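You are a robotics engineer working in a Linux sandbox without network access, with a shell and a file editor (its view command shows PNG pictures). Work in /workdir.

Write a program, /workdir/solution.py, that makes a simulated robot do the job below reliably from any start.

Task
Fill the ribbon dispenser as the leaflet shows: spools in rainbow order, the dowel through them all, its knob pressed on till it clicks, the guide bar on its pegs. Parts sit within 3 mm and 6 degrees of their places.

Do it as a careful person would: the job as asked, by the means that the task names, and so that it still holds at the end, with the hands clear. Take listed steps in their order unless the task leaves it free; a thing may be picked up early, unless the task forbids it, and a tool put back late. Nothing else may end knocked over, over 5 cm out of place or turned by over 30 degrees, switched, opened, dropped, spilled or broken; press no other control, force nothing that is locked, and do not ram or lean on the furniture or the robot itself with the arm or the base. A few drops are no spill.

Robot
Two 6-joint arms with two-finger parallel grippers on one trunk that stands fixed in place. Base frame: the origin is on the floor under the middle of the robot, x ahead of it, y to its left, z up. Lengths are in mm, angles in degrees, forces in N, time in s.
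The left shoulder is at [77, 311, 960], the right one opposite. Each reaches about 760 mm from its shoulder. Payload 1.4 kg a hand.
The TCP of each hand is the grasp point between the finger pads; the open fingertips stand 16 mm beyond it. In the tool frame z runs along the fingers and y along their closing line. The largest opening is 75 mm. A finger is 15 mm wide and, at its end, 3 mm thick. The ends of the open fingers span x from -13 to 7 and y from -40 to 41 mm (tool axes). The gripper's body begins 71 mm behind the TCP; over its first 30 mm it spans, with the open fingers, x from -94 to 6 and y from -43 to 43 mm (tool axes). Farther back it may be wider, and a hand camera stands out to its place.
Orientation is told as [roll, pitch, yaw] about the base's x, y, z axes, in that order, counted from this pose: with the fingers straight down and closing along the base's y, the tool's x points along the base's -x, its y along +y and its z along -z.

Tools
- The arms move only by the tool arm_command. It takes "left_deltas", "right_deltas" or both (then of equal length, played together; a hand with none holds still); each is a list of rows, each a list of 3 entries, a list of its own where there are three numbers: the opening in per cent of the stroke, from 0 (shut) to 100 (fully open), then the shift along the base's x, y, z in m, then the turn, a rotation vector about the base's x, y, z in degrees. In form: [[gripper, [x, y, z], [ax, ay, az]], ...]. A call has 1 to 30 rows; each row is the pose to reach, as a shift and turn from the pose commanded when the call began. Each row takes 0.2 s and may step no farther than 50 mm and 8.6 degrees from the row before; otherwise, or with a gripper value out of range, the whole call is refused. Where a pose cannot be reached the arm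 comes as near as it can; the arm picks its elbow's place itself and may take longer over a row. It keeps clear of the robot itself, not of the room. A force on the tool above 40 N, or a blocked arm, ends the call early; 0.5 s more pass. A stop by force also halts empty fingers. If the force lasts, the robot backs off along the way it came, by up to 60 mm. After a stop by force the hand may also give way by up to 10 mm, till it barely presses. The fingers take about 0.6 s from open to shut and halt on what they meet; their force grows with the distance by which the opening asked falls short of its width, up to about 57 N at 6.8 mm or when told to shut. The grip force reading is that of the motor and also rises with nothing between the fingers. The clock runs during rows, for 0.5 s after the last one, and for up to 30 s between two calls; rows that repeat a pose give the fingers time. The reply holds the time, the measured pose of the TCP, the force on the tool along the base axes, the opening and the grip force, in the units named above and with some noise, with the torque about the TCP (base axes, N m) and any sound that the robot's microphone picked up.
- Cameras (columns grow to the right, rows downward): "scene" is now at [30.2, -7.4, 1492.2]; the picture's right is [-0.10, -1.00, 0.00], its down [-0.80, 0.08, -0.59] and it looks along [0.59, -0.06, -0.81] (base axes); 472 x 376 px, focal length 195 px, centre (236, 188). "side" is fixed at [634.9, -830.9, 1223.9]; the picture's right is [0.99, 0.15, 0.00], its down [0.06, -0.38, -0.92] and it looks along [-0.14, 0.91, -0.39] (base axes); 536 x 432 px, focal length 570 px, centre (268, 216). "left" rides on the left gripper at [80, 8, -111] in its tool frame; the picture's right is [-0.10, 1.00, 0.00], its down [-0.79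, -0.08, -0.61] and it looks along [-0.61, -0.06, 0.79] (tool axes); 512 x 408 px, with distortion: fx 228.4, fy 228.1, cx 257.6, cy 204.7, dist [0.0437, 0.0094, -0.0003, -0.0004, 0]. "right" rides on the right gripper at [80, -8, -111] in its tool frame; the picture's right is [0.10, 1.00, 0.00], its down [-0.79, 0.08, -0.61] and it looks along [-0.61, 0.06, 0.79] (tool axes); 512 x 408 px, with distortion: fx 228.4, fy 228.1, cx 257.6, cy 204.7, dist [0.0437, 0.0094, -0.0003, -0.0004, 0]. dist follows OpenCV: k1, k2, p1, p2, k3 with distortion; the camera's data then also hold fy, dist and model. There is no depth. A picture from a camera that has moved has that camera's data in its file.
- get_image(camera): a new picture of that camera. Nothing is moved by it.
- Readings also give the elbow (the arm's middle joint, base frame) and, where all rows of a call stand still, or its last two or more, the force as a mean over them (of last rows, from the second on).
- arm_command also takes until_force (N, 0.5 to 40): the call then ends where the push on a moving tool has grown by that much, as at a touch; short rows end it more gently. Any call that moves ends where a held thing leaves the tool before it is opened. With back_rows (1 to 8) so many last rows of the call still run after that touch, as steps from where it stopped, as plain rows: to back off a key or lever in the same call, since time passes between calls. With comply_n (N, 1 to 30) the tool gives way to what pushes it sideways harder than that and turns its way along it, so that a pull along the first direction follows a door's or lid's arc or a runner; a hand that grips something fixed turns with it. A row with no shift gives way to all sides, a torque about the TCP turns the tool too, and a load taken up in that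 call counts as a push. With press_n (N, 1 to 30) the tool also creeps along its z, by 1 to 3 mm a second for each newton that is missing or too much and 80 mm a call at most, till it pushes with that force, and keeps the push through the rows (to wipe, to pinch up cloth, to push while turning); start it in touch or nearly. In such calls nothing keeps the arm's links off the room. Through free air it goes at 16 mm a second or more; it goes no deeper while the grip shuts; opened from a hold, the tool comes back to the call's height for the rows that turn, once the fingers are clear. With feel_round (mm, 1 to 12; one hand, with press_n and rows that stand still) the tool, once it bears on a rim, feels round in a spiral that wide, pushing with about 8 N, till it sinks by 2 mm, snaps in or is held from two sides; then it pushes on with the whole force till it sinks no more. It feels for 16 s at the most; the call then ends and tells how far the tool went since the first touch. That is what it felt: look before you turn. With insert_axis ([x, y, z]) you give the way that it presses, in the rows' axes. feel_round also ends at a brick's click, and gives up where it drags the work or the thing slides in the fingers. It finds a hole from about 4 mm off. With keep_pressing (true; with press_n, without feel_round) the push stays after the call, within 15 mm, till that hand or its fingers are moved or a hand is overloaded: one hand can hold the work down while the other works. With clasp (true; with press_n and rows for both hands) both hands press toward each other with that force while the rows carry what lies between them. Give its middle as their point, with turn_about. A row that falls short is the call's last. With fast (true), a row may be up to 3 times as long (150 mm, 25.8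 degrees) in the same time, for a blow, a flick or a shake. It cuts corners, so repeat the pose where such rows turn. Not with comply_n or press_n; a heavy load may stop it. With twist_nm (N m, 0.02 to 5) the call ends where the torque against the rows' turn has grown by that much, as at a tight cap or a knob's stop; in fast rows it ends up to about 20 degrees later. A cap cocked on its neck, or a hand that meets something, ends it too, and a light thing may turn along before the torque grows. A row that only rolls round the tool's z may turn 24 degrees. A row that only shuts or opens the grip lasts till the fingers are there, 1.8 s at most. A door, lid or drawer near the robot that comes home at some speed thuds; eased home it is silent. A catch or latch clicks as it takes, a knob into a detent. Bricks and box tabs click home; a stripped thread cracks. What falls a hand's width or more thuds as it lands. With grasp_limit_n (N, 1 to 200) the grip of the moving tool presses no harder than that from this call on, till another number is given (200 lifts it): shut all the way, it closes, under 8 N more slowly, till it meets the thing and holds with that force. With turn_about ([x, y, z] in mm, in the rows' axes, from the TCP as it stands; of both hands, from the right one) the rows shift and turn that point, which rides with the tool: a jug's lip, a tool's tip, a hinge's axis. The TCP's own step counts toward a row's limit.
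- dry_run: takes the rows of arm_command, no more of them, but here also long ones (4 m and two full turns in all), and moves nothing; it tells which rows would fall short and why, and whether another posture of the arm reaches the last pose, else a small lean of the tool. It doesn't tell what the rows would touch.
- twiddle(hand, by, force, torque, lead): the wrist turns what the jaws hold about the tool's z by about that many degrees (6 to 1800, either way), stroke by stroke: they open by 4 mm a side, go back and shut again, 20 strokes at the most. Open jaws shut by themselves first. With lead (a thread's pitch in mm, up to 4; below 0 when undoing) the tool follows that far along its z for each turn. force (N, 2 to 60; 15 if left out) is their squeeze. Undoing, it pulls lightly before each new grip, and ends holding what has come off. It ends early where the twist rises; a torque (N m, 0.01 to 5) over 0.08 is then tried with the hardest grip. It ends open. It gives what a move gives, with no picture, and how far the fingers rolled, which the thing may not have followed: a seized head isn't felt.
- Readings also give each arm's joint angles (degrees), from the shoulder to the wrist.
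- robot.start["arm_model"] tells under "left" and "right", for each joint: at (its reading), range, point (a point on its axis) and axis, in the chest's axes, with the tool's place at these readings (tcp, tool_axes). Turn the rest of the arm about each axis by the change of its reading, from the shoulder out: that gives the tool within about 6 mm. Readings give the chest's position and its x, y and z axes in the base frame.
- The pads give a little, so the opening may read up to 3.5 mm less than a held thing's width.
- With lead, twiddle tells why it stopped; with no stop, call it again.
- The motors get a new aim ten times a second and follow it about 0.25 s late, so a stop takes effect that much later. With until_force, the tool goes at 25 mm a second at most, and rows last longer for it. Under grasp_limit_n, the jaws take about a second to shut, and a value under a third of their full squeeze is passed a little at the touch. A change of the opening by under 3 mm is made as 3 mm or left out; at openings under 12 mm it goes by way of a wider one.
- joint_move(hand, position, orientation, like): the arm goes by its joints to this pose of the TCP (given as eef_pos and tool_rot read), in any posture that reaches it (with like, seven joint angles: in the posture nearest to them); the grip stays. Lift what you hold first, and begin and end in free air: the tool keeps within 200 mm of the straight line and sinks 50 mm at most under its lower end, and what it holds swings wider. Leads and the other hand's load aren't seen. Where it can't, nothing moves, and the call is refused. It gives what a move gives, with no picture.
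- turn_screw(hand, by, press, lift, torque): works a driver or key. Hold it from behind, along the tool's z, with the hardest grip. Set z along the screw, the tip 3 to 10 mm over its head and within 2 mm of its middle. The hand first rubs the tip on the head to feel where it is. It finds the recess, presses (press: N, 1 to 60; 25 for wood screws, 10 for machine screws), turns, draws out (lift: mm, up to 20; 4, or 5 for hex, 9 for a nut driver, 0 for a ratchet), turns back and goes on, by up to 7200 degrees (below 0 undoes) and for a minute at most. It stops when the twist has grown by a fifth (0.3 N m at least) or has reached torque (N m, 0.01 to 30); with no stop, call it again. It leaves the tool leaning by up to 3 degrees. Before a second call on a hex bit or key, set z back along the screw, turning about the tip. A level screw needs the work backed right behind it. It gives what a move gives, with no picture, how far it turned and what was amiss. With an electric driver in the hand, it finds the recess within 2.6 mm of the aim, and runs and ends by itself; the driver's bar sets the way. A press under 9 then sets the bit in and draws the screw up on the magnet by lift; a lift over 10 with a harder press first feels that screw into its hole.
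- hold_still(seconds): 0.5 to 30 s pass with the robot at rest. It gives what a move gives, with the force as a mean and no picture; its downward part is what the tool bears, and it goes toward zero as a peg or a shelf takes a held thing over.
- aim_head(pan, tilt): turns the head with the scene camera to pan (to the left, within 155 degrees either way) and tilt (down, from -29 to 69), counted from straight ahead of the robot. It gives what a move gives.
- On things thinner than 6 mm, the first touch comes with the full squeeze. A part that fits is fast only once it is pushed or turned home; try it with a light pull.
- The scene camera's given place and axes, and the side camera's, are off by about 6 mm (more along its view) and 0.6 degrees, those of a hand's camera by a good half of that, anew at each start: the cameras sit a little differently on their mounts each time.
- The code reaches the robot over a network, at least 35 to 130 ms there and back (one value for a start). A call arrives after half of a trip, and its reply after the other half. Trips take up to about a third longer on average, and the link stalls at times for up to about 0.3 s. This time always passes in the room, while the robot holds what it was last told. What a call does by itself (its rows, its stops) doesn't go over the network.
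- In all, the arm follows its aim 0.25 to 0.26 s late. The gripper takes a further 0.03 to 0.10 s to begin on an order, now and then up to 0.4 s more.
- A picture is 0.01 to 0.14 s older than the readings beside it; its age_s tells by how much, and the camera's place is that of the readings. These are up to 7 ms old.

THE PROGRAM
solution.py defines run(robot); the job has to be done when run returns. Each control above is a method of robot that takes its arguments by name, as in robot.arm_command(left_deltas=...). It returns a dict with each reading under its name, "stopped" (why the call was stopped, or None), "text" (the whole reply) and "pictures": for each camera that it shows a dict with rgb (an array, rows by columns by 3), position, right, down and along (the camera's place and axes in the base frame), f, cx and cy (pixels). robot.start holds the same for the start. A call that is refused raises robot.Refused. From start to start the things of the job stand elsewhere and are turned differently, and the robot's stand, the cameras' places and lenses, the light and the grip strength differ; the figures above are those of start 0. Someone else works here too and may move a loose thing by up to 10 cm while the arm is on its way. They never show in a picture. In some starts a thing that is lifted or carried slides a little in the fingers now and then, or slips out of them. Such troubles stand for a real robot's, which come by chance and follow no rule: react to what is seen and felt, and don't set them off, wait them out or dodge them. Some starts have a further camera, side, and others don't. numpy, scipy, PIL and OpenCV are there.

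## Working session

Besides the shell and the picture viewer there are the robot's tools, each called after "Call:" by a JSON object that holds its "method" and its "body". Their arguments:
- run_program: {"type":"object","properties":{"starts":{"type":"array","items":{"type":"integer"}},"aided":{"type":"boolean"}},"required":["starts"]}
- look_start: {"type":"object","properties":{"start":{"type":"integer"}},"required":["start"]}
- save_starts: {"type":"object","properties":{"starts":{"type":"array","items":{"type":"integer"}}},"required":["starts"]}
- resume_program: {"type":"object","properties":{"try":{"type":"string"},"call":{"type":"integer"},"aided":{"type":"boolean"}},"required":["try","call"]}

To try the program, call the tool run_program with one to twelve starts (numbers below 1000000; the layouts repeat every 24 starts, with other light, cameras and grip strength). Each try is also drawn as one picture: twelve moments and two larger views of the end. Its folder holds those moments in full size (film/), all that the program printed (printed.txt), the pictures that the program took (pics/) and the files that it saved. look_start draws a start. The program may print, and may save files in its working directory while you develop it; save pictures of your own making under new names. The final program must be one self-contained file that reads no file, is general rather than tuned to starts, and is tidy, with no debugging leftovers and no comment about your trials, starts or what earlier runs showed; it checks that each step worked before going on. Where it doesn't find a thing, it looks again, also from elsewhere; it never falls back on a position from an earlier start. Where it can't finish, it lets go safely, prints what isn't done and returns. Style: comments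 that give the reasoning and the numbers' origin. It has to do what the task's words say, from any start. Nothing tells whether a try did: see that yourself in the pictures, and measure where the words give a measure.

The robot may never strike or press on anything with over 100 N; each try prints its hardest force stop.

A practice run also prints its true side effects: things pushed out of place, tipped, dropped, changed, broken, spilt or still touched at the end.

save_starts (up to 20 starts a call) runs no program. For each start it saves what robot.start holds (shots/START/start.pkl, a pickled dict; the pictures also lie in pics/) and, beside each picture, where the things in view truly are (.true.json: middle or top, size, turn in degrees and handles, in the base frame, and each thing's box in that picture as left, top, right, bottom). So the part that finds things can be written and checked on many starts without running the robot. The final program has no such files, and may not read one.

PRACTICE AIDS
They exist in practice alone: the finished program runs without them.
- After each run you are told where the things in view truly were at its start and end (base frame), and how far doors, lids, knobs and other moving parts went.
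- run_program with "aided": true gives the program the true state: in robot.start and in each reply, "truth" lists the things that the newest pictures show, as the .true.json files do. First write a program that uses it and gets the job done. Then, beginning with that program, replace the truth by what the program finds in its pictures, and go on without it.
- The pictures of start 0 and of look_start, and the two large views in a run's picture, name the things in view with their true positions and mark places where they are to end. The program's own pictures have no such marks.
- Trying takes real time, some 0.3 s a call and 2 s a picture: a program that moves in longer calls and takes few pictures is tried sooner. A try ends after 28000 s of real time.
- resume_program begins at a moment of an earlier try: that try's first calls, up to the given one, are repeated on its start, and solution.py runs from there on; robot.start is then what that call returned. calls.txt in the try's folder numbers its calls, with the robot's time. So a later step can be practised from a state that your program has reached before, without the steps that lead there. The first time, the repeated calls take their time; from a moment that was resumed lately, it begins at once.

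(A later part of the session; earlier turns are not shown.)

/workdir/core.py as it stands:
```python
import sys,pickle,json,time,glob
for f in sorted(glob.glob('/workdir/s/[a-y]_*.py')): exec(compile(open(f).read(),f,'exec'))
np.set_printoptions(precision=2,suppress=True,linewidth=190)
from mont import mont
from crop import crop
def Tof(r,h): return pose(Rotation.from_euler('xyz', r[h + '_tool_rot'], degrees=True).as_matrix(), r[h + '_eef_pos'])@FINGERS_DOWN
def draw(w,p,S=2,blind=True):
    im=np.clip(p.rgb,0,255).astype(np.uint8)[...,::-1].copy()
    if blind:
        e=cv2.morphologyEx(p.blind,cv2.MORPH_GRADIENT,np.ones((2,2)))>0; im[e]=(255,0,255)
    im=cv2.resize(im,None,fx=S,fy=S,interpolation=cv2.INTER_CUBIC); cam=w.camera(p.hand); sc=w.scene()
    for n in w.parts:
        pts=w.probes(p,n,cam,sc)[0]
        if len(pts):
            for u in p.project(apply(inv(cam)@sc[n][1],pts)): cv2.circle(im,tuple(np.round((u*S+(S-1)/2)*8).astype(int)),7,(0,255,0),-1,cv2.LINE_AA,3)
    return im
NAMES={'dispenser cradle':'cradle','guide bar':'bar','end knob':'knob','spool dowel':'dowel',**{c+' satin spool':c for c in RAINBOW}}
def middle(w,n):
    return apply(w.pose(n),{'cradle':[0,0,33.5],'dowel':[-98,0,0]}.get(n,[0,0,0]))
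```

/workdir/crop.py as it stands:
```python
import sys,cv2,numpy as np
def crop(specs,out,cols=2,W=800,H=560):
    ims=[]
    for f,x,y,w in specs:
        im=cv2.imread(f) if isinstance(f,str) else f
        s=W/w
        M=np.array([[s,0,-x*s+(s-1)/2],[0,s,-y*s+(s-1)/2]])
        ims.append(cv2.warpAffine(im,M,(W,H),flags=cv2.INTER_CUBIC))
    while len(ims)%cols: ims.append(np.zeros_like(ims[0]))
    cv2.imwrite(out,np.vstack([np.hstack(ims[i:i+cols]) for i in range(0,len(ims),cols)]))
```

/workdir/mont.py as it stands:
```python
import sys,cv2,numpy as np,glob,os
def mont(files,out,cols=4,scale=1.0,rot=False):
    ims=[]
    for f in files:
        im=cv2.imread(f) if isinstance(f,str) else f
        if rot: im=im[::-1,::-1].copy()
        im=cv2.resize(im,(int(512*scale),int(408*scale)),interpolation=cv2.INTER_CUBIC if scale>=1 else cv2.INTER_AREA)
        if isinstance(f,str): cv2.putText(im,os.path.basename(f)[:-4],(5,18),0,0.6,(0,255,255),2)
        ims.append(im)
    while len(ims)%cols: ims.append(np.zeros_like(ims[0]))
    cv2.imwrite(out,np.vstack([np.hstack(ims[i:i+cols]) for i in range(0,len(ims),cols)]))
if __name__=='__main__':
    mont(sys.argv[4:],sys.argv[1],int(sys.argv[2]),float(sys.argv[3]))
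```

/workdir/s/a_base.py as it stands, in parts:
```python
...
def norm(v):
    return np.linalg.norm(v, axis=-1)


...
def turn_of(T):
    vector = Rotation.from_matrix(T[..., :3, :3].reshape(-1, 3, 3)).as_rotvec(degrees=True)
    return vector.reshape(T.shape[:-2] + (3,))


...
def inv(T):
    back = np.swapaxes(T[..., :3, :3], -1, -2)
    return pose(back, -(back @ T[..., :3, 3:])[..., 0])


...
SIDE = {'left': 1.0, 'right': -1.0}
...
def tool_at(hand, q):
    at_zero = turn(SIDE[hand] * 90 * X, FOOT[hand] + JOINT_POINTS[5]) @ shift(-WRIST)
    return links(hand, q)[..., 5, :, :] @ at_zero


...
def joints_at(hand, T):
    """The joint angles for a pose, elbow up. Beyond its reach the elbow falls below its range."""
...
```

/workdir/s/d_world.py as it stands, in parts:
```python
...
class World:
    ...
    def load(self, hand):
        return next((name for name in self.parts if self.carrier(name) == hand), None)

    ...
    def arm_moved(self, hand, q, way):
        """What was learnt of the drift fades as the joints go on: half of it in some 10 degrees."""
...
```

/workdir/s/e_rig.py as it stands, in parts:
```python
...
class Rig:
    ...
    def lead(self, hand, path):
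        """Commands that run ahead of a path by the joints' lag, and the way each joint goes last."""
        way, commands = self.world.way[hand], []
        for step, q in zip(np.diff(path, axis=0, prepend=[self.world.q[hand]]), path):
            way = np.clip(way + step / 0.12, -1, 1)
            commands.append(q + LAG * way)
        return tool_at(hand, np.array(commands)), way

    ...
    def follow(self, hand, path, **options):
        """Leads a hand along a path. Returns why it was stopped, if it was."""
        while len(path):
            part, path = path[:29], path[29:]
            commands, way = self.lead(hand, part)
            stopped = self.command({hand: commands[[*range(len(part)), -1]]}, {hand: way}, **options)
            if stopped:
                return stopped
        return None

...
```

Call:
{"method": "run_program", "body": {"starts": [1,2,3,4,5,6,8,9,16,19], "aided": true}}

```text
start 1: the program ran to its end; ended at 47 s after 26 calls; force stops 0; side effects: none; picture: runs/009_start1/film.png
truly, at the start (base frame, mm): dispenser cradle middle [498.0, 187.0, 773.0], turned -86.0 degrees; red satin spool middle [491.0, -77.0, 774.0], turned -157.0 degrees; orange satin spool middle [443.0, 445.0, 774.0], turned 177.0 degrees; yellow satin spool middle [436.0, 337.0, 774.0], turned -3.0 degrees; green satin spool middle [470.0, -27.0, 774.0], turned 23.0 degrees; blue satin spool middle [440.0, 391.0, 774.0], turned 176.0 degrees; purple satin spool middle [512.0, -126.0, 774.0], turned 23.0 degrees; spool dowel middle [675.0, 4.0, 759.0], turned -47.0 degrees; guide bar middle [424.0, 123.0, 750.0], turned -85.0 degrees; end knob middle [597.0, 491.0, 750.0], turned -51.0 degrees; grooved post middle [542.0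, -442.0, 814.0], turned -79.0 degrees; grooved post middle [593.0, -432.0, 814.0], turned -79.0 degrees; spool holder middle [440.0, 391.0, 749.0], turned -93.0 degrees; grooved post middle [644.0, -422.0, 814.0], turned -79.0 degrees; post stand middle [619.0, -427.0, 751.0], turned 11.0 degrees; crown frame middle [603.0, -567.0, 749.0], turned -74.0 degrees
truly, at the end (base frame, mm): dispenser cradle middle [498.0, 187.0, 773.0], turned -86.0 degrees; red satin spool middle [491.0, -77.0, 774.0], turned -157.0 degrees; orange satin spool middle [443.0, 445.0, 774.0], turned 177.0 degrees; yellow satin spool middle [436.0, 337.0, 774.0], turned -3.0 degrees; green satin spool middle [470.0, -27.0, 774.0], turned 23.0 degrees; blue satin spool middle [440.0, 391.0, 774.0], turned 176.0 degrees; purple satin spool middle [512.0, -126.0, 774.0], turned 23.0 degrees; spool dowel middle [675.0, 4.0, 759.0], turned -47.0 degrees; guide bar middle [424.0, 123.0, 750.0], turned -85.0 degrees; end knob middle [597.0, 491.0, 750.0], turned -51.0 degrees; grooved post middle [542.0, -442.0, 814.0], turned -79.0 degrees; grooved post middle [593.0, -432.0, 814.0], turned -79.0 degrees; spool holder middle [440.0, 391.0, 749.0], turned -93.0 degrees; grooved post middle [644.0, -422.0, 814.0], turned -79.0 degrees; post stand middle [619.0, -427.0, 751.0], turned 11.0 degrees; crown frame middle [603.0, -567.0, 749.0], turned -74.0 degrees
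dict_keys(['cradle', 'red', 'orange', 'yellow', 'green', 'blue', 'purple', 'dowel', 'bar', 'knob'])
left green 196 [31.5  13.99 81.89 70.01 84.36  8.11] 0.6705718040466309
left purple 162 [21.65 20.89 82.21 46.36 56.66 -2.84] 6.912826299667358
left orange 128 [  3.6   10.16 105.07  56.07 108.95 -16.64] 11.331395387649536
left dowel 23 [ 26.62  33.89  88.79  13.97  94.77 -36.56] 16.24635124206543
left yellow 96 [  1.34  18.45  96.7   49.42  92.65 -44.44] 21.37343668937683
left blue 95 [-11.    14.   101.39  56.84  88.27 -50.82] 27.113220930099487
right knob 1 [ 46.59  61.82  63.61 -21.8   61.41 -91.53] 33.52168655395508
right purple 181 [ 36.66  29.63  80.04  48.08 110.06 -67.82] 41.203359842300415
right blue 22 [ 51.81  36.15  83.38   8.63  86.11 -51.32] 46.98442721366882
right dowel 32 [ 45.42  36.89  80.21  23.24 113.33 -47.38] 53.04791235923767
right green 106 [ 54.15  22.35  98.7   38.35 127.06 -40.78] 58.46986174583435
right red 90 [ 51.75  23.43 107.57  25.42 126.76 -65.65] 63.98276376724243

start 2: the program ran to its end; ended at 50 s after 26 calls; force stops 0; side effects: none; picture: runs/009_start2/film.png
truly, at the start (base frame, mm): dispenser cradle middle [368.0, 359.0, 773.0], turned -30.0 degrees; red satin spool middle [569.0, 200.0, 774.0], turned -146.0 degrees; orange satin spool middle [62.0, 558.0, 774.0], turned -150.0 degrees; yellow satin spool middle [116.0, 464.0, 774.0], turned 30.0 degrees; green satin spool middle [539.0, 245.0, 774.0], turned 34.0 degrees; blue satin spool middle [89.0, 511.0, 774.0], turned -151.0 degrees; purple satin spool middle [599.0, 155.0, 774.0], turned 34.0 degrees; spool dowel middle [588.0, 383.0, 759.0], turned -10.0 degrees; guide bar middle [398.0, 243.0, 750.0], turned -43.0 degrees;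 end knob middle [125.0, 681.0, 750.0], turned -164.0 degrees; spool holder middle [89.0, 511.0, 749.0], turned -60.0 degrees; spool holder middle [569.0, 200.0, 749.0], turned -56.0 degrees; ribbon dispenser leaflet middle [477.0, 670.0, 873.0], turned -34.0 degrees
truly, at the end (base frame, mm): dispenser cradle middle [368.0, 359.0, 773.0], turned -30.0 degrees; red satin spool middle [569.0, 200.0, 774.0], turned -146.0 degrees; orange satin spool middle [62.0, 558.0, 774.0], turned -150.0 degrees; yellow satin spool middle [116.0, 464.0, 774.0], turned 30.0 degrees; green satin spool middle [539.0, 245.0, 774.0], turned 34.0 degrees; blue satin spool middle [89.0, 511.0, 774.0], turned -151.0 degrees; purple satin spool middle [599.0, 155.0, 774.0], turned 34.0 degrees; spool dowel middle [588.0, 383.0, 759.0], turned -10.0 degrees; guide bar middle [398.0, 243.0, 750.0], turned -43.0 degrees; end knob middle [125.0, 681.0, 750.0], turned -164.0 degrees; spool holder middle [89.0, 511.0, 749.0], turned -60.0 degrees; spool holder middle [569.0, 200.0, 749.0], turned -56.0 degrees; ribbon dispenser leaflet middle [477.0, 670.0, 873.0], turned -34.0 degrees
dict_keys(['cradle', 'red', 'orange', 'yellow', 'green', 'blue', 'purple', 'dowel', 'bar', 'knob'])
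left green 139 [-23.23  16.11  75.86  83.36  69.01 -99.7 ] 0.5283901691436768
left purple 104 [-12.82  37.26  69.94  70.7   55.53 -88.07] 6.945092439651489
left orange 96 [-36.53  19.79 107.64  74.76 110.05 -41.01] 11.77023458480835
left dowel 53 [  0.65  24.91  85.58  46.61 117.55 -21.84] 17.53044605255127
left yellow 34 [ -0.34  18.85 116.11  81.17 123.1   16.15] 22.467038869857788
left blue 65 [-33.46 -10.76 119.65  83.6  129.85  30.2 ] 27.37523627281189
right purple 125 [37.1  41.58 50.02 51.99 95.13 25.6 ] 35.73461079597473
right blue 15 [ 97.05  32.94  75.06  26.49 109.31  15.07] 40.85207796096802
right dowel 49 [ 49.2   35.93  75.34  20.72  92.36 -15.58] 49.128485918045044
right green 36 [ 50.42  42.38  71.52  20.07 103.1  -28.12] 56.76039385795593
right red 34 [ 51.73  44.07  65.22  33.16 115.89 -27.18] 61.8508141040802
right bar 20 [57.08 38.2  71.12 46.43 89.84  6.52] 66.78526306152344

start 3: the program ran to its end; ended at 47 s after 26 calls; force stops 0; side effects: none; picture: runs/009_start3/film.png
truly, at the start (base frame, mm): dispenser cradle middle [538.0, 92.0, 773.0], turned -73.0 degrees; red satin spool middle [529.0, -188.0, 774.0], turned -170.0 degrees; orange satin spool middle [448.0, 347.0, 774.0], turned -172.0 degrees; yellow satin spool middle [463.0, 240.0, 774.0], turned 8.0 degrees; green satin spool middle [520.0, -135.0, 774.0], turned 9.0 degrees; blue satin spool middle [455.0, 293.0, 774.0], turned -172.0 degrees; purple satin spool middle [538.0, -241.0, 774.0], turned 9.0 degrees; spool dowel middle [723.0, -181.0, 759.0], turned -40.0 degrees; guide bar middle [471.0, 69.0, 750.0], turned -84.0 degrees; end knob middle [726.0, 312.0, 750.0], turned -67.0 degrees; spool holder middle [529.0, -188.0, 749.0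], turned -81.0 degrees; spool holder middle [455.0, 293.0, 749.0], turned -82.0 degrees
truly, at the end (base frame, mm): dispenser cradle middle [538.0, 92.0, 773.0], turned -73.0 degrees; red satin spool middle [529.0, -188.0, 774.0], turned -170.0 degrees; orange satin spool middle [448.0, 347.0, 774.0], turned -172.0 degrees; yellow satin spool middle [463.0, 240.0, 774.0], turned 8.0 degrees; green satin spool middle [520.0, -135.0, 774.0], turned 9.0 degrees; blue satin spool middle [455.0, 293.0, 774.0], turned -172.0 degrees; purple satin spool middle [538.0, -241.0, 774.0], turned 9.0 degrees; spool dowel middle [723.0, -181.0, 759.0], turned -40.0 degrees; guide bar middle [471.0, 69.0, 750.0], turned -84.0 degrees; end knob middle [726.0, 312.0, 750.0], turned -67.0 degrees; spool holder middle [529.0, -188.0, 749.0], turned -81.0 degrees; spool holder middle [455.0, 293.0, 749.0], turned -82.0 degrees
dict_keys(['cradle', 'red', 'orange', 'yellow', 'green', 'blue', 'purple', 'dowel', 'bar', 'knob'])
left green 70 [22.25 11.66 91.8  55.78 74.49 24.32] 0.3972048759460449
left purple 21 [24.04 29.96 89.53 21.99 54.41 10.25] 5.818464994430542
left orange 93 [ 19.77  17.08  96.25  63.8  110.59   0.46] 11.300008773803711
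left dowel 1 [ 32.1   52.63  80.41 -24.01  82.96  78.47] 15.925989866256714
left yellow 83 [ 24.94  20.98  98.68  41.6  122.57  90.75] 23.286059379577637
left blue 81 [ 24.37  25.46  91.38  71.72 118.16  84.83] 29.225359678268433
right knob 9 [32.9  59.44 47.34 25.65 72.44 51.79] 36.815001487731934
right purple 125 [ 7.83 29.48 61.53 74.82 74.51 30.36] 41.909503698349
right blue 23 [29.67 40.77 70.79 38.59 57.04 20.29] 47.99135375022888
right dowel 31 [ 9.9  30.56 91.53 20.76 82.61 10.41] 55.263062953948975
right green 82 [13.39 22.79 97.06 35.86 65.56  5.26] 60.925841093063354
right red 73 [ 13.12  22.72 102.08  25.75  71.68 -17.1 ] 66.18856811523438

start 4: the program crashed; ended at 26 s after 16 calls; force stops 0; side effects: none; picture: runs/009_start4/film.png
truly, at the start (base frame, mm): dispenser cradle middle [431.0, 370.0, 773.0], turned -44.0 degrees; red satin spool middle [665.0, 210.0, 774.0], turned -111.0 degrees; orange satin spool middle [125.0, 501.0, 774.0], turned -98.0 degrees; yellow satin spool middle [232.0, 485.0, 774.0], turned 82.0 degrees; green satin spool middle [615.0, 229.0, 774.0], turned 69.0 degrees; blue satin spool middle [178.0, 493.0, 774.0], turned -98.0 degrees; purple satin spool middle [716.0, 191.0, 774.0], turned 69.0 degrees; spool dowel middle [686.0, 366.0, 759.0], turned 0.0 degrees; guide bar middle [389.0, 304.0, 750.0], turned -36.0 degrees; end knob middle [328.0, 601.0, 750.0], turned -140.0 degrees; spool holder middle [178.0, 493.0, 749.0], turned -8.0 degrees; ribbon dispenser leaflet middle [591.0, 636.0, 873.0], turned -20.0 degrees; dowel rest middle [688.0, 365.0, 751.0], turned -27.0 degrees; spool holder middle [665.0, 210.0, 749.0], turned -21.0 degrees
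truly, at the end (base frame, mm): dispenser cradle middle [431.0, 370.0, 773.0], turned -44.0 degrees; red satin spool middle [665.0, 210.0, 774.0], turned -111.0 degrees; orange satin spool middle [125.0, 501.0, 774.0], turned -98.0 degrees; yellow satin spool middle [232.0, 485.0, 774.0], turned 82.0 degrees; green satin spool middle [615.0, 229.0, 774.0], turned 69.0 degrees; blue satin spool middle [178.0, 493.0, 774.0], turned -98.0 degrees; purple satin spool middle [716.0, 191.0, 774.0], turned 69.0 degrees; spool dowel middle [686.0, 366.0, 759.0], turned 0.0 degrees; guide bar middle [389.0, 304.0, 750.0], turned -36.0 degrees; end knob middle [328.0, 601.0, 750.0], turned -140.0 degrees; spool holder middle [178.0, 493.0, 749.0], turned -8.0 degrees; spool holder middle [665.0, 210.0, 749.0], turned -21.0 degrees; dowel rest middle [688.0, 365.0, 751.0], turned -27.0 degrees; ribbon dispenser leaflet middle [591.0, 636.0, 873.0], turned -20.0 degrees; grooved post middle [896.0, -29.0, 814.0], turned -34.0 degrees; grooved post middle [925.0, 14.0, 814.0], turned -34.0 degrees
dict_keys(['cradle', 'red', 'orange', 'yellow', 'green', 'blue', 'purple', 'dowel', 'bar', 'knob'])
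left green 133 [  3.43  -1.46  99.31  49.02 101.9    7.19] 0.9469165802001953
left purple 107 [-6.8  10.47 99.26 38.49 79.51  8.4 ] 6.455613851547241
left orange 73 [-34.32 -10.48 119.21  66.96 106.85   0.9 ] 10.20547080039978
left dowel 42 [ -2.44  27.34  88.39  31.95 110.48  32.08] 15.027856349945068
left yellow 59 [-30.06  15.19 104.56  63.04 101.78  30.35] 20.102508544921875
left blue 43 [-38.9   22.43  96.25  82.82 109.8   37.51] 26.2252995967865
right purple 69 [ 43.68  51.14  44.34  46.28 112.35  29.91] 33.511560916900635
right blue 15 [104.04  41.84  58.17  44.82 129.21  50.71] 38.509536266326904
Traceback (most recent call last):
  File "solution.py", line 1148, in run
    st=rig.follow(hand,room.route(hand,q[0])); rig.picture(hand); n+=1
  File "solution.py", line 981, in follow
    stopped = self.command({hand: commands[[*range(len(part)), -1]]}, {hand: way}, **options)
  File "solution.py", line 966, in command
    raise Failed(f'a move was refused: {refusal}') from None
<run_path>.Failed: a move was refused: row 29 steps farther than a row can; nothing moved

start 5: the program ran to its end; ended at 45 s after 26 calls; force stops 0; side effects: none; picture: runs/009_start5/film.png
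truly, at the start (base frame, mm): dispenser cradle middle [520.0, 144.0, 773.0], turned -63.0 degrees; red satin spool middle [515.0, -164.0, 774.0], turned -143.0 degrees; orange satin spool middle [425.0, 395.0, 774.0], turned -178.0 degrees; yellow satin spool middle [429.0, 287.0, 774.0], turned 2.0 degrees; green satin spool middle [483.0, -121.0, 774.0], turned 37.0 degrees; blue satin spool middle [427.0, 341.0, 774.0], turned -178.0 degrees; purple satin spool middle [548.0, -207.0, 774.0], turned 37.0 degrees; spool dowel middle [660.0, -67.0, 759.0], turned -41.0 degrees; guide bar middle [426.0, 100.0, 750.0], turned -58.0 degrees; end knob middle [542.0, 295.0, 750.0], turned -139.0 degrees; spool holder middle [427.0, 341.0, 749.0], turned -88.0 degrees; grooved post middle [542.0, -513.0, 814.0], turned -79.0 degrees; grooved post middle [593.0, -503.0, 814.0], turned -79.0 degrees; grooved post middle [644.0, -493.0, 814.0], turned -79.0 degrees; post stand middle [619.0, -498.0, 751.0], turned 11.0 degrees; spool holder middle [515.0, -164.0, 749.0], turned -53.0 degrees
truly, at the end (base frame, mm): dispenser cradle middle [520.0, 144.0, 773.0], turned -63.0 degrees; red satin spool middle [515.0, -164.0, 774.0], turned -143.0 degrees; orange satin spool middle [425.0, 395.0, 774.0], turned -178.0 degrees; yellow satin spool middle [429.0, 287.0, 774.0], turned 2.0 degrees; green satin spool middle [483.0, -121.0, 774.0], turned 37.0 degrees; blue satin spool middle [427.0, 341.0, 774.0], turned -178.0 degrees; purple satin spool middle [548.0, -207.0, 774.0], turned 37.0 degrees; spool dowel middle [660.0, -67.0, 759.0], turned -41.0 degrees; guide bar middle [426.0, 100.0, 750.0], turned -58.0 degrees; end knob middle [542.0, 295.0, 750.0], turned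 -139.0 degrees; spool holder middle [427.0, 341.0, 749.0], turned -88.0 degrees; grooved post middle [542.0, -513.0, 814.0], turned -79.0 degrees; grooved post middle [593.0, -503.0, 814.0], turned -79.0 degrees; grooved post middle [644.0, -493.0, 814.0], turned -79.0 degrees; post stand middle [619.0, -498.0, 751.0], turned 11.0 degrees; spool holder middle [515.0, -164.0, 749.0], turned -53.0 degrees
dict_keys(['cradle', 'red', 'orange', 'yellow', 'green', 'blue', 'purple', 'dowel', 'bar', 'knob'])
left green 173 [ 22.44   2.99 101.63  54.57  74.56  24.51] 0.42005181312561035
left purple 132 [47.95 24.38 88.73 31.61 88.15 26.3 ] 5.710353136062622
left orange 119 [  4.98   9.67 107.39  55.31 120.28  25.21] 10.521082162857056
left dowel 19 [ 43.2   36.29  81.78  12.92 118.72  -7.31] 16.201627731323242
left yellow 86 [ 22.1    6.26  99.56  57.15 106.3   -7.02] 23.693013668060303
left blue 84 [ 15.92   8.02 113.73  46.92 101.58   7.22] 29.64727473258972
right knob 14 [ 33.26  31.27  84.38  19.86  61.48 -46.02] 36.86336898803711
right purple 182 [ -0.74  28.51  74.39  60.56  76.59 -40.71] 44.319323778152466
right blue 10 [ 37.5   35.38  72.95  49.39  43.61 -62.53] 50.39455008506775
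right dowel 45 [ 24.31  46.18  58.42  51.45  82.55 -46.57] 56.540043592453
right green 98 [ 31.08  24.1   81.18  58.64  90.96 -36.07] 62.01532864570618
right red 84 [ 46.25  29.55  84.56  62.77 109.66 -37.72] 66.87729573249817

start 6: the program ran to its end; ended at 47 s after 26 calls; force stops 0; side effects: none; picture: runs/009_start6/film.png
truly, at the start (base frame, mm): dispenser cradle middle [425.0, 357.0, 773.0], turned -24.0 degrees; red satin spool middle [615.0, 180.0, 774.0], turned -93.0 degrees; orange satin spool middle [213.0, 517.0, 774.0], turned -161.0 degrees; yellow satin spool middle [249.0, 415.0, 774.0], turned 19.0 degrees; green satin spool middle [561.0, 184.0, 774.0], turned 86.0 degrees; blue satin spool middle [231.0, 466.0, 774.0], turned -161.0 degrees; purple satin spool middle [669.0, 177.0, 774.0], turned 86.0 degrees; spool dowel middle [668.0, 318.0, 759.0], turned -7.0 degrees; guide bar middle [369.0, 230.0, 750.0], turned -15.0 degrees; end knob middle [290.0, 579.0, 750.0], turned 21.0 degrees; spool holder middle [231.0, 466.0, 749.0], turned -71.0 degrees; spool holder middle [615.0, 180.0, 749.0], turned -4.0 degrees
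truly, at the end (base frame, mm): dispenser cradle middle [425.0, 357.0, 773.0], turned -24.0 degrees; red satin spool middle [615.0, 180.0, 774.0], turned -93.0 degrees; orange satin spool middle [213.0, 517.0, 774.0], turned -161.0 degrees; yellow satin spool middle [249.0, 415.0, 774.0], turned 19.0 degrees; green satin spool middle [561.0, 184.0, 774.0], turned 86.0 degrees; blue satin spool middle [231.0, 466.0, 774.0], turned -161.0 degrees; purple satin spool middle [669.0, 177.0, 774.0], turned 86.0 degrees; spool dowel middle [668.0, 318.0, 759.0], turned -7.0 degrees; guide bar middle [369.0, 230.0, 750.0], turned -15.0 degrees; end knob middle [290.0, 579.0, 750.0], turned 21.0 degrees; spool holder middle [231.0, 466.0, 749.0], turned -71.0 degrees; spool holder middle [615.0, 180.0, 749.0], turned -4.0 degrees
dict_keys(['cradle', 'red', 'orange', 'yellow', 'green', 'blue', 'purple', 'dowel', 'bar', 'knob'])
left green 215 [ 14.18 -10.92 107.32  52.88 107.6   16.63] 0.5714070796966553
left purple 186 [ 26.67  -5.   113.52  32.71 107.41  -4.29] 7.281907081604004
left orange 111 [-19.86 -12.15 125.69  54.41 122.05  -4.76] 14.830697774887085
left dowel 47 [  4.16  24.06  92.84  33.09 113.9   38.18] 20.682399034500122
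left yellow 49 [ -8.     2.36 120.5   59.44 115.35  36.44] 27.468986749649048
left blue 54 [  2.27  14.9  106.44  72.34 127.32  36.54] 33.62863111495972
right purple 86 [23.14 43.32 58.84 46.83 74.61  9.6 ] 42.16267108917236
right blue 5 [47.61 51.92 64.43 35.89 30.83 15.14] 49.7071053981781
right dowel 37 [24.85 57.47 47.68 40.97 46.73 -0.87] 54.490265130996704
right green 39 [25.48 54.69 45.59 42.64 52.6  24.57] 59.18197298049927
right red 23 [22.89 64.38 39.02 36.54 38.19 -9.15] 63.40497398376465
right bar 14 [37.51 58.05 36.3  67.19 61.38 53.23] 70.15791654586792

start 8: the program ran to its end; ended at 41 s after 26 calls; force stops 0; side effects: none; picture: runs/009_start8/film.png
truly, at the start (base frame, mm): dispenser cradle middle [569.0, 48.0, 773.0], turned -86.0 degrees; red satin spool middle [529.0, -179.0, 774.0], turned 173.0 degrees; orange satin spool middle [431.0, 263.0, 774.0], turned -140.0 degrees; yellow satin spool middle [500.0, 180.0, 774.0], turned 40.0 degrees; green satin spool middle [536.0, -125.0, 774.0], turned -7.0 degrees; blue satin spool middle [465.0, 221.0, 774.0], turned -140.0 degrees; purple satin spool middle [522.0, -232.0, 774.0], turned -7.0 degrees; spool dowel middle [745.0, -130.0, 759.0], turned -44.0 degrees; guide bar middle [470.0, 65.0, 750.0], turned -58.0 degrees; end knob middle [374.0, 178.0, 750.0], turned -99.0 degrees; spool holder middle [465.0, 221.0, 749.0], turned -50.0 degrees; grooved post middle [577.0, -548.0, 814.0], turned -79.0 degrees; grooved post middle [629.0, -538.0, 814.0], turned -79.0 degrees; spool holder middle [529.0, -179.0, 749.0], turned -97.0 degrees; grooved post middle [680.0, -528.0, 814.0], turned -79.0 degrees; post stand middle [654.0, -533.0, 751.0], turned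 11.0 degrees
truly, at the end (base frame, mm): dispenser cradle middle [569.0, 48.0, 773.0], turned -86.0 degrees; red satin spool middle [529.0, -179.0, 774.0], turned 173.0 degrees; orange satin spool middle [431.0, 263.0, 774.0], turned -140.0 degrees; yellow satin spool middle [500.0, 180.0, 774.0], turned 40.0 degrees; green satin spool middle [536.0, -125.0, 774.0], turned -7.0 degrees; blue satin spool middle [465.0, 221.0, 774.0], turned -140.0 degrees; purple satin spool middle [522.0, -232.0, 774.0], turned -7.0 degrees; spool dowel middle [745.0, -130.0, 759.0], turned -44.0 degrees; guide bar middle [470.0, 65.0, 750.0], turned -58.0 degrees; end knob middle [374.0, 178.0, 750.0], turned -99.0 degrees; spool holder middle [465.0, 221.0, 749.0], turned -50.0 degrees; grooved post middle [577.0, -548.0, 814.0], turned -79.0 degrees; grooved post middle [629.0, -538.0, 814.0], turned -79.0 degrees; spool holder middle [529.0, -179.0, 749.0], turned -97.0 degrees; grooved post middle [680.0, -528.0, 814.0], turned -79.0 degrees; post stand middle [654.0, -533.0, 751.0], turned 11.0 degrees
dict_keys(['cradle', 'red', 'orange', 'yellow', 'green', 'blue', 'purple', 'dowel', 'bar', 'knob'])
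left green 165 [19.83 14.37 88.38 57.13 73.65 21.97] 0.609522819519043
left purple 131 [33.55 27.5  77.31 39.38 74.43 -1.4 ] 7.023489952087402
left orange 92 [-1.4  16.04 85.1  67.92 77.21 -1.4 ] 13.583729982376099
left dowel 7 [29.76 49.38 65.53 13.41 92.46  4.46] 19.818807125091553
left yellow 79 [ 4.74 26.13 84.27 47.23 79.52  4.57] 26.49406671524048
left blue 77 [ 6.4  29.87 86.58 56.87 66.42 -0.04] 31.895973205566406
right knob 77 [ 23.19  22.93  82.12  66.52  56.73 -23.55] 40.79112529754639
right purple 179 [  4.26  28.93  68.95  71.1   76.76 -32.44] 46.42003846168518
right blue 64 [ 34.74  18.63  79.28  50.85  74.83 -19.38] 50.92348790168762
right dowel 29 [  8.69  43.1   69.73  35.43  73.07 -37.98] 56.18399214744568
right green 94 [  7.7   27.17  92.18  35.28  66.06 -32.81] 60.38801860809326
right red 82 [ 10.09  18.34  89.2   51.61  67.37 -24.59] 64.31101298332214

start 9: the program ran to its end; ended at 47 s after 26 calls; force stops 0; side effects: none; picture: runs/009_start9/film.png
truly, at the start (base frame, mm): dispenser cradle middle [563.0, 98.0, 773.0], turned -61.0 degrees; red satin spool middle [551.0, -198.0, 774.0], turned -162.0 degrees; orange satin spool middle [474.0, 343.0, 774.0], turned 176.0 degrees; yellow satin spool middle [466.0, 235.0, 774.0], turned -4.0 degrees; green satin spool middle [535.0, -146.0, 774.0], turned 18.0 degrees; blue satin spool middle [470.0, 289.0, 774.0], turned 176.0 degrees; purple satin spool middle [567.0, -249.0, 774.0], turned 18.0 degrees; spool dowel middle [750.0, -81.0, 759.0], turned -33.0 degrees; guide bar middle [500.0, 30.0, 750.0], turned -51.0 degrees; end knob middle [379.0, 421.0, 750.0], turned -109.0 degrees; spool holder middle [470.0, 289.0, 749.0], turned -94.0 degrees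; grooved post middle [577.0, -548.0, 814.0], turned -79.0 degrees; grooved post middle [629.0, -538.0, 814.0], turned -79.0 degrees; spool holder middle [551.0, -198.0, 749.0], turned -72.0 degrees; grooved post middle [680.0, -528.0, 814.0], turned -79.0 degrees; post stand middle [654.0, -533.0, 751.0], turned 11.0 degrees
truly, at the end (base frame, mm): dispenser cradle middle [563.0, 98.0, 773.0], turned -61.0 degrees; red satin spool middle [551.0, -198.0, 774.0], turned -162.0 degrees; orange satin spool middle [474.0, 343.0, 774.0], turned 176.0 degrees; yellow satin spool middle [466.0, 235.0, 774.0], turned -4.0 degrees; green satin spool middle [535.0, -146.0, 774.0], turned 18.0 degrees; blue satin spool middle [470.0, 289.0, 774.0], turned 176.0 degrees; purple satin spool middle [567.0, -249.0, 774.0], turned 18.0 degrees; spool dowel middle [750.0, -81.0, 759.0], turned -33.0 degrees; guide bar middle [500.0, 30.0, 750.0], turned -51.0 degrees; end knob middle [379.0, 421.0, 750.0], turned -109.0 degrees; spool holder middle [470.0, 289.0, 749.0], turned -94.0 degrees; grooved post middle [577.0, -548.0, 814.0], turned -79.0 degrees; grooved post middle [629.0, -538.0, 814.0], turned -79.0 degrees; spool holder middle [551.0, -198.0, 749.0], turned -72.0 degrees; grooved post middle [680.0, -528.0, 814.0], turned -79.0 degrees; post stand middle [654.0, -533.0, 751.0], turned 11.0 degrees
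dict_keys(['cradle', 'red', 'orange', 'yellow', 'green', 'blue', 'purple', 'dowel', 'bar', 'knob'])
left green 156 [22.95 15.66 86.82 56.57 74.74 25.  ] 0.6274335384368896
left purple 114 [49.68 34.71 73.04 36.93 89.15 27.71] 7.142895221710205
left orange 132 [ 19.01  22.66  88.67  65.51 110.55  -0.35] 14.626905918121338
left dowel 11 [24.68 44.78 73.75  9.76 88.47  1.31] 21.152738094329834
left yellow 90 [-3.12 18.78 94.42 45.97 76.63 -2.9 ] 27.78505277633667
left blue 97 [-9.8  22.01 95.87 41.09 79.07 20.98] 34.0349907875061
right purple 173 [-24.13  10.09 105.48  49.45  58.96  -9.84] 44.20483946800232
right blue 21 [ 36.83  18.87  95.13  22.78  65.16 -27.01] 49.66731929779053
right dowel 96 [ 25.29  15.89  96.28  33.21  85.06 -52.13] 54.654829025268555
right green 96 [ 27.58  11.54 110.37  37.7   92.   -66.04] 58.87564396858215
right red 70 [ 19.69  17.88 108.55  25.87 100.56 -86.62] 63.199631452560425
right yellow 1 [35.43 62.61 30.77 55.15 58.6  -4.78] 67.96730780601501

start 16: the program ran to its end; ended at 42 s after 26 calls; force stops 0; side effects: none; picture: runs/009_start16/film.png
truly, at the start (base frame, mm): dispenser cradle middle [376.0, 406.0, 773.0], turned -20.0 degrees; red satin spool middle [512.0, 224.0, 774.0], turned -95.0 degrees; yellow satin spool middle [153.0, 497.0, 774.0], turned 78.0 degrees; green satin spool middle [458.0, 229.0, 774.0], turned 84.0 degrees; blue satin spool middle [101.0, 508.0, 774.0], turned -102.0 degrees; purple satin spool middle [566.0, 219.0, 774.0], turned 84.0 degrees; spool dowel middle [651.0, 386.0, 759.0], turned 19.0 degrees; guide bar middle [298.0, 366.0, 750.0], turned -28.0 degrees; end knob middle [211.0, 550.0, 750.0], turned 97.0 degrees; spool holder middle [101.0, 508.0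, 749.0], turned -12.0 degrees; spool holder middle [512.0, 224.0, 749.0], turned -6.0 degrees
truly, at the end (base frame, mm): dispenser cradle middle [376.0, 406.0, 773.0], turned -20.0 degrees; red satin spool middle [512.0, 224.0, 774.0], turned -95.0 degrees; yellow satin spool middle [153.0, 497.0, 774.0], turned 78.0 degrees; green satin spool middle [458.0, 229.0, 774.0], turned 84.0 degrees; blue satin spool middle [101.0, 508.0, 774.0], turned -102.0 degrees; purple satin spool middle [566.0, 219.0, 774.0], turned 84.0 degrees; spool dowel middle [651.0, 386.0, 759.0], turned 19.0 degrees; guide bar middle [298.0, 366.0, 750.0], turned -28.0 degrees; end knob middle [211.0, 550.0, 750.0], turned 97.0 degrees; spool holder middle [101.0, 508.0, 749.0], turned -12.0 degrees; spool holder middle [512.0, 224.0, 749.0], turned -6.0 degrees
dict_keys(['cradle', 'red', 'yellow', 'green', 'blue', 'purple', 'dowel', 'bar', 'knob'])
left blue 77 [-22.74 -17.28 120.51  81.59 105.23   1.92] 0.2786393165588379
left purple 127 [  4.85  -2.28 103.18  52.88  93.44 -10.68] 4.635608434677124
left yellow 94 [  8.46  -1.04 119.31  83.9  101.14 -11.25] 10.267258167266846
left dowel 39 [ -5.56  19.97  99.1   27.68 108.79  29.29] 14.457125186920166
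left green 68 [ 1.45 23.38 97.25 46.83 84.09 25.09] 21.799622535705566
left knob 33 [-37.69   2.46 108.05  58.04  95.37  10.68] 27.712456464767456
right bar 53 [55.39 35.34 55.01 63.87 84.28 20.79] 36.44859480857849
right knob 1 [54.51 56.95 51.08 26.9  50.59 29.74] 42.25946855545044
right blue 1 [65.26 31.73 86.65  7.93 62.73 -8.03] 48.0749135017395
right red 46 [40.91 39.89 74.42 29.85 71.15 -6.35] 54.228288650512695
right green 47 [55.61 36.34 72.87 29.89 91.8   3.76] 59.61290621757507
right purple 32 [46.43 39.03 74.49 25.1  91.63 11.41] 64.4315357208252

start 19: the program ran to its end; ended at 47 s after 26 calls; force stops 0; side effects: none; picture: runs/009_start19/film.png
truly, at the start (base frame, mm): dispenser cradle middle [530.0, 143.0, 773.0], turned -89.0 degrees; red satin spool middle [521.0, -109.0, 774.0], turned -143.0 degrees; orange satin spool middle [408.0, 441.0, 774.0], turned 173.0 degrees; yellow satin spool middle [395.0, 334.0, 774.0], turned -7.0 degrees; green satin spool middle [489.0, -66.0, 774.0], turned 37.0 degrees; blue satin spool middle [401.0, 388.0, 774.0], turned 173.0 degrees; purple satin spool middle [554.0, -152.0, 774.0], turned 37.0 degrees; spool dowel middle [686.0, -9.0, 759.0], turned -36.0 degrees; guide bar middle [430.0, 150.0, 750.0], turned -89.0 degrees; end knob middle [351.0, 275.0, 750.0], turned 176.0 degrees; grooved post middle [542.0, -442.0, 814.0], turned -79.0 degrees; grooved post middle [593.0, -432.0, 814.0], turned -79.0 degrees; spool holder middle [401.0, 388.0, 749.0], turned -97.0 degrees; grooved post middle [644.0, -422.0, 814.0], turned -79.0 degrees; post stand middle [619.0, -427.0, 751.0], turned 11.0 degrees; crown frame middle [603.0, -567.0, 749.0], turned -74.0 degrees
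truly, at the end (base frame, mm): dispenser cradle middle [530.0, 143.0, 773.0], turned -89.0 degrees; red satin spool middle [521.0, -109.0, 774.0], turned -143.0 degrees; orange satin spool middle [408.0, 441.0, 774.0], turned 173.0 degrees; yellow satin spool middle [395.0, 334.0, 774.0], turned -7.0 degrees; green satin spool middle [489.0, -66.0, 774.0], turned 37.0 degrees; blue satin spool middle [401.0, 388.0, 774.0], turned 173.0 degrees; purple satin spool middle [554.0, -152.0, 774.0], turned 37.0 degrees; spool dowel middle [686.0, -9.0, 759.0], turned -36.0 degrees; guide bar middle [430.0, 150.0, 750.0], turned -89.0 degrees; end knob middle [351.0, 275.0, 750.0], turned 176.0 degrees; grooved post middle [542.0, -442.0, 814.0], turned -79.0 degrees; grooved post middle [593.0, -432.0, 814.0], turned -79.0 degrees; spool holder middle [401.0, 388.0, 749.0], turned -97.0 degrees; grooved post middle [644.0, -422.0, 814.0], turned -79.0 degrees; post stand middle [619.0, -427.0, 751.0], turned 11.0 degrees; crown frame middle [603.0, -567.0, 749.0], turned -74.0 degrees
dict_keys(['cradle', 'red', 'orange', 'yellow', 'green', 'blue', 'purple', 'dowel', 'bar', 'knob'])
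left green 192 [34.94 22.93 69.97 72.68 85.21 11.46] 0.6308095455169678
left purple 149 [22.75 32.97 64.5  51.39 57.22 -1.72] 7.596194505691528
left orange 117 [-15.85  25.98  72.56  79.72  87.96  -5.49] 13.647848129272461
left dowel 21 [ 29.61  45.24  59.    42.46  94.4  -56.45] 19.9550461769104
left yellow 79 [ 14.31  33.64  84.7   75.03  98.88 -70.82] 27.602028131484985
left blue 82 [ 10.38  31.43  82.33  75.88 120.63 -57.8 ] 34.3192720413208
right knob 36 [36.89 27.32 76.31 59.61 59.74 -7.81] 44.39413285255432
right purple 170 [17.09 21.64 88.47 50.2  88.23  5.17] 50.867247343063354
right blue 6 [ 49.33  29.82 100.64  -0.21  78.89  54.89] 55.9279580116272
right dowel 31 [ 18.21  28.93 104.99 -13.09  79.84  58.67] 61.56467056274414
right green 94 [ 15.6    6.01 112.91  20.61  78.84  59.43] 66.75488829612732
right red 83 [  8.92  16.01 112.2   18.92  65.34  52.  ] 70.98681473731995
```

```bash
ls /workdir/runs
```

```text
003_start2
004_start0
005_start0
006_start0
007_start0
008_start0
009_start1
009_start16
009_start19
009_start2
009_start3
009_start4
009_start5
009_start6
009_start8
009_start9
```

```bash
cd /workdir && python3 - <<'E'
s=open('s/e_rig.py').read()
s=s.replace("""            part, path = path[:29], path[29:]
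            commands, way = self.lead(hand, part)
""","""            # A call has 30 rows at most, and beyond a quarter turn their rotation vectors spread apart.
            within = np.cumprod(norm(turn_of(inv(self.aim[hand]) @ tool_at(hand, path[:29]))) < 90).sum()
            part, path = np.split(path, [max(within, 1)])
            commands, way = self.lead(hand, part)
""")
open('s/e_rig.py','w').write(s)
E
cat >> core.py <<'E'
def pics(run):
    """yields (hand, data, readings{hand:q}, openings) for each picture of a log"""
    log=pickle.load(open(f'runs/{run}/log.pkl','rb')); last=log[0][2]
    truth={NAMES[t['name']]:t for _,_,r in log for t in r.get('truth',[]) if t['name'] in NAMES}
    out=[(h,last['pictures'][h],last) for h in SIDE]
    for n,kw,r in log:
        if 'left_eef_pos' in r: last=r
        if n=='get_image' and kw['camera'] in SIDE: out.append((kw['camera'],r['pictures'][kw['camera']],last))
    return out,truth
def feed(w,r):
    for h in SIDE:
        q=joints_at(h,Tof(r,h)); w.arm_moved(h,q,np.clip(w.way[h]+(q-w.q[h])/0.5,-1,1)); w.opening[h]=r[h+'_opening']
RUNS=['009_start%d'%i for i in (1,2,3,4,5,6,8,9,16,19)]
E
cat > t2.py <<'E'
from core import *
ims=[]
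for run in RUNS:
    P,tr=pics(run)
    for k in (3,5,9):
        if k<len(P): ims.append(P[k][1]['rgb'][...,::-1].copy())
mont(ims,'pics/g.png',5,0.75)
E
python3 t2.py
```

```text
(no output)
```

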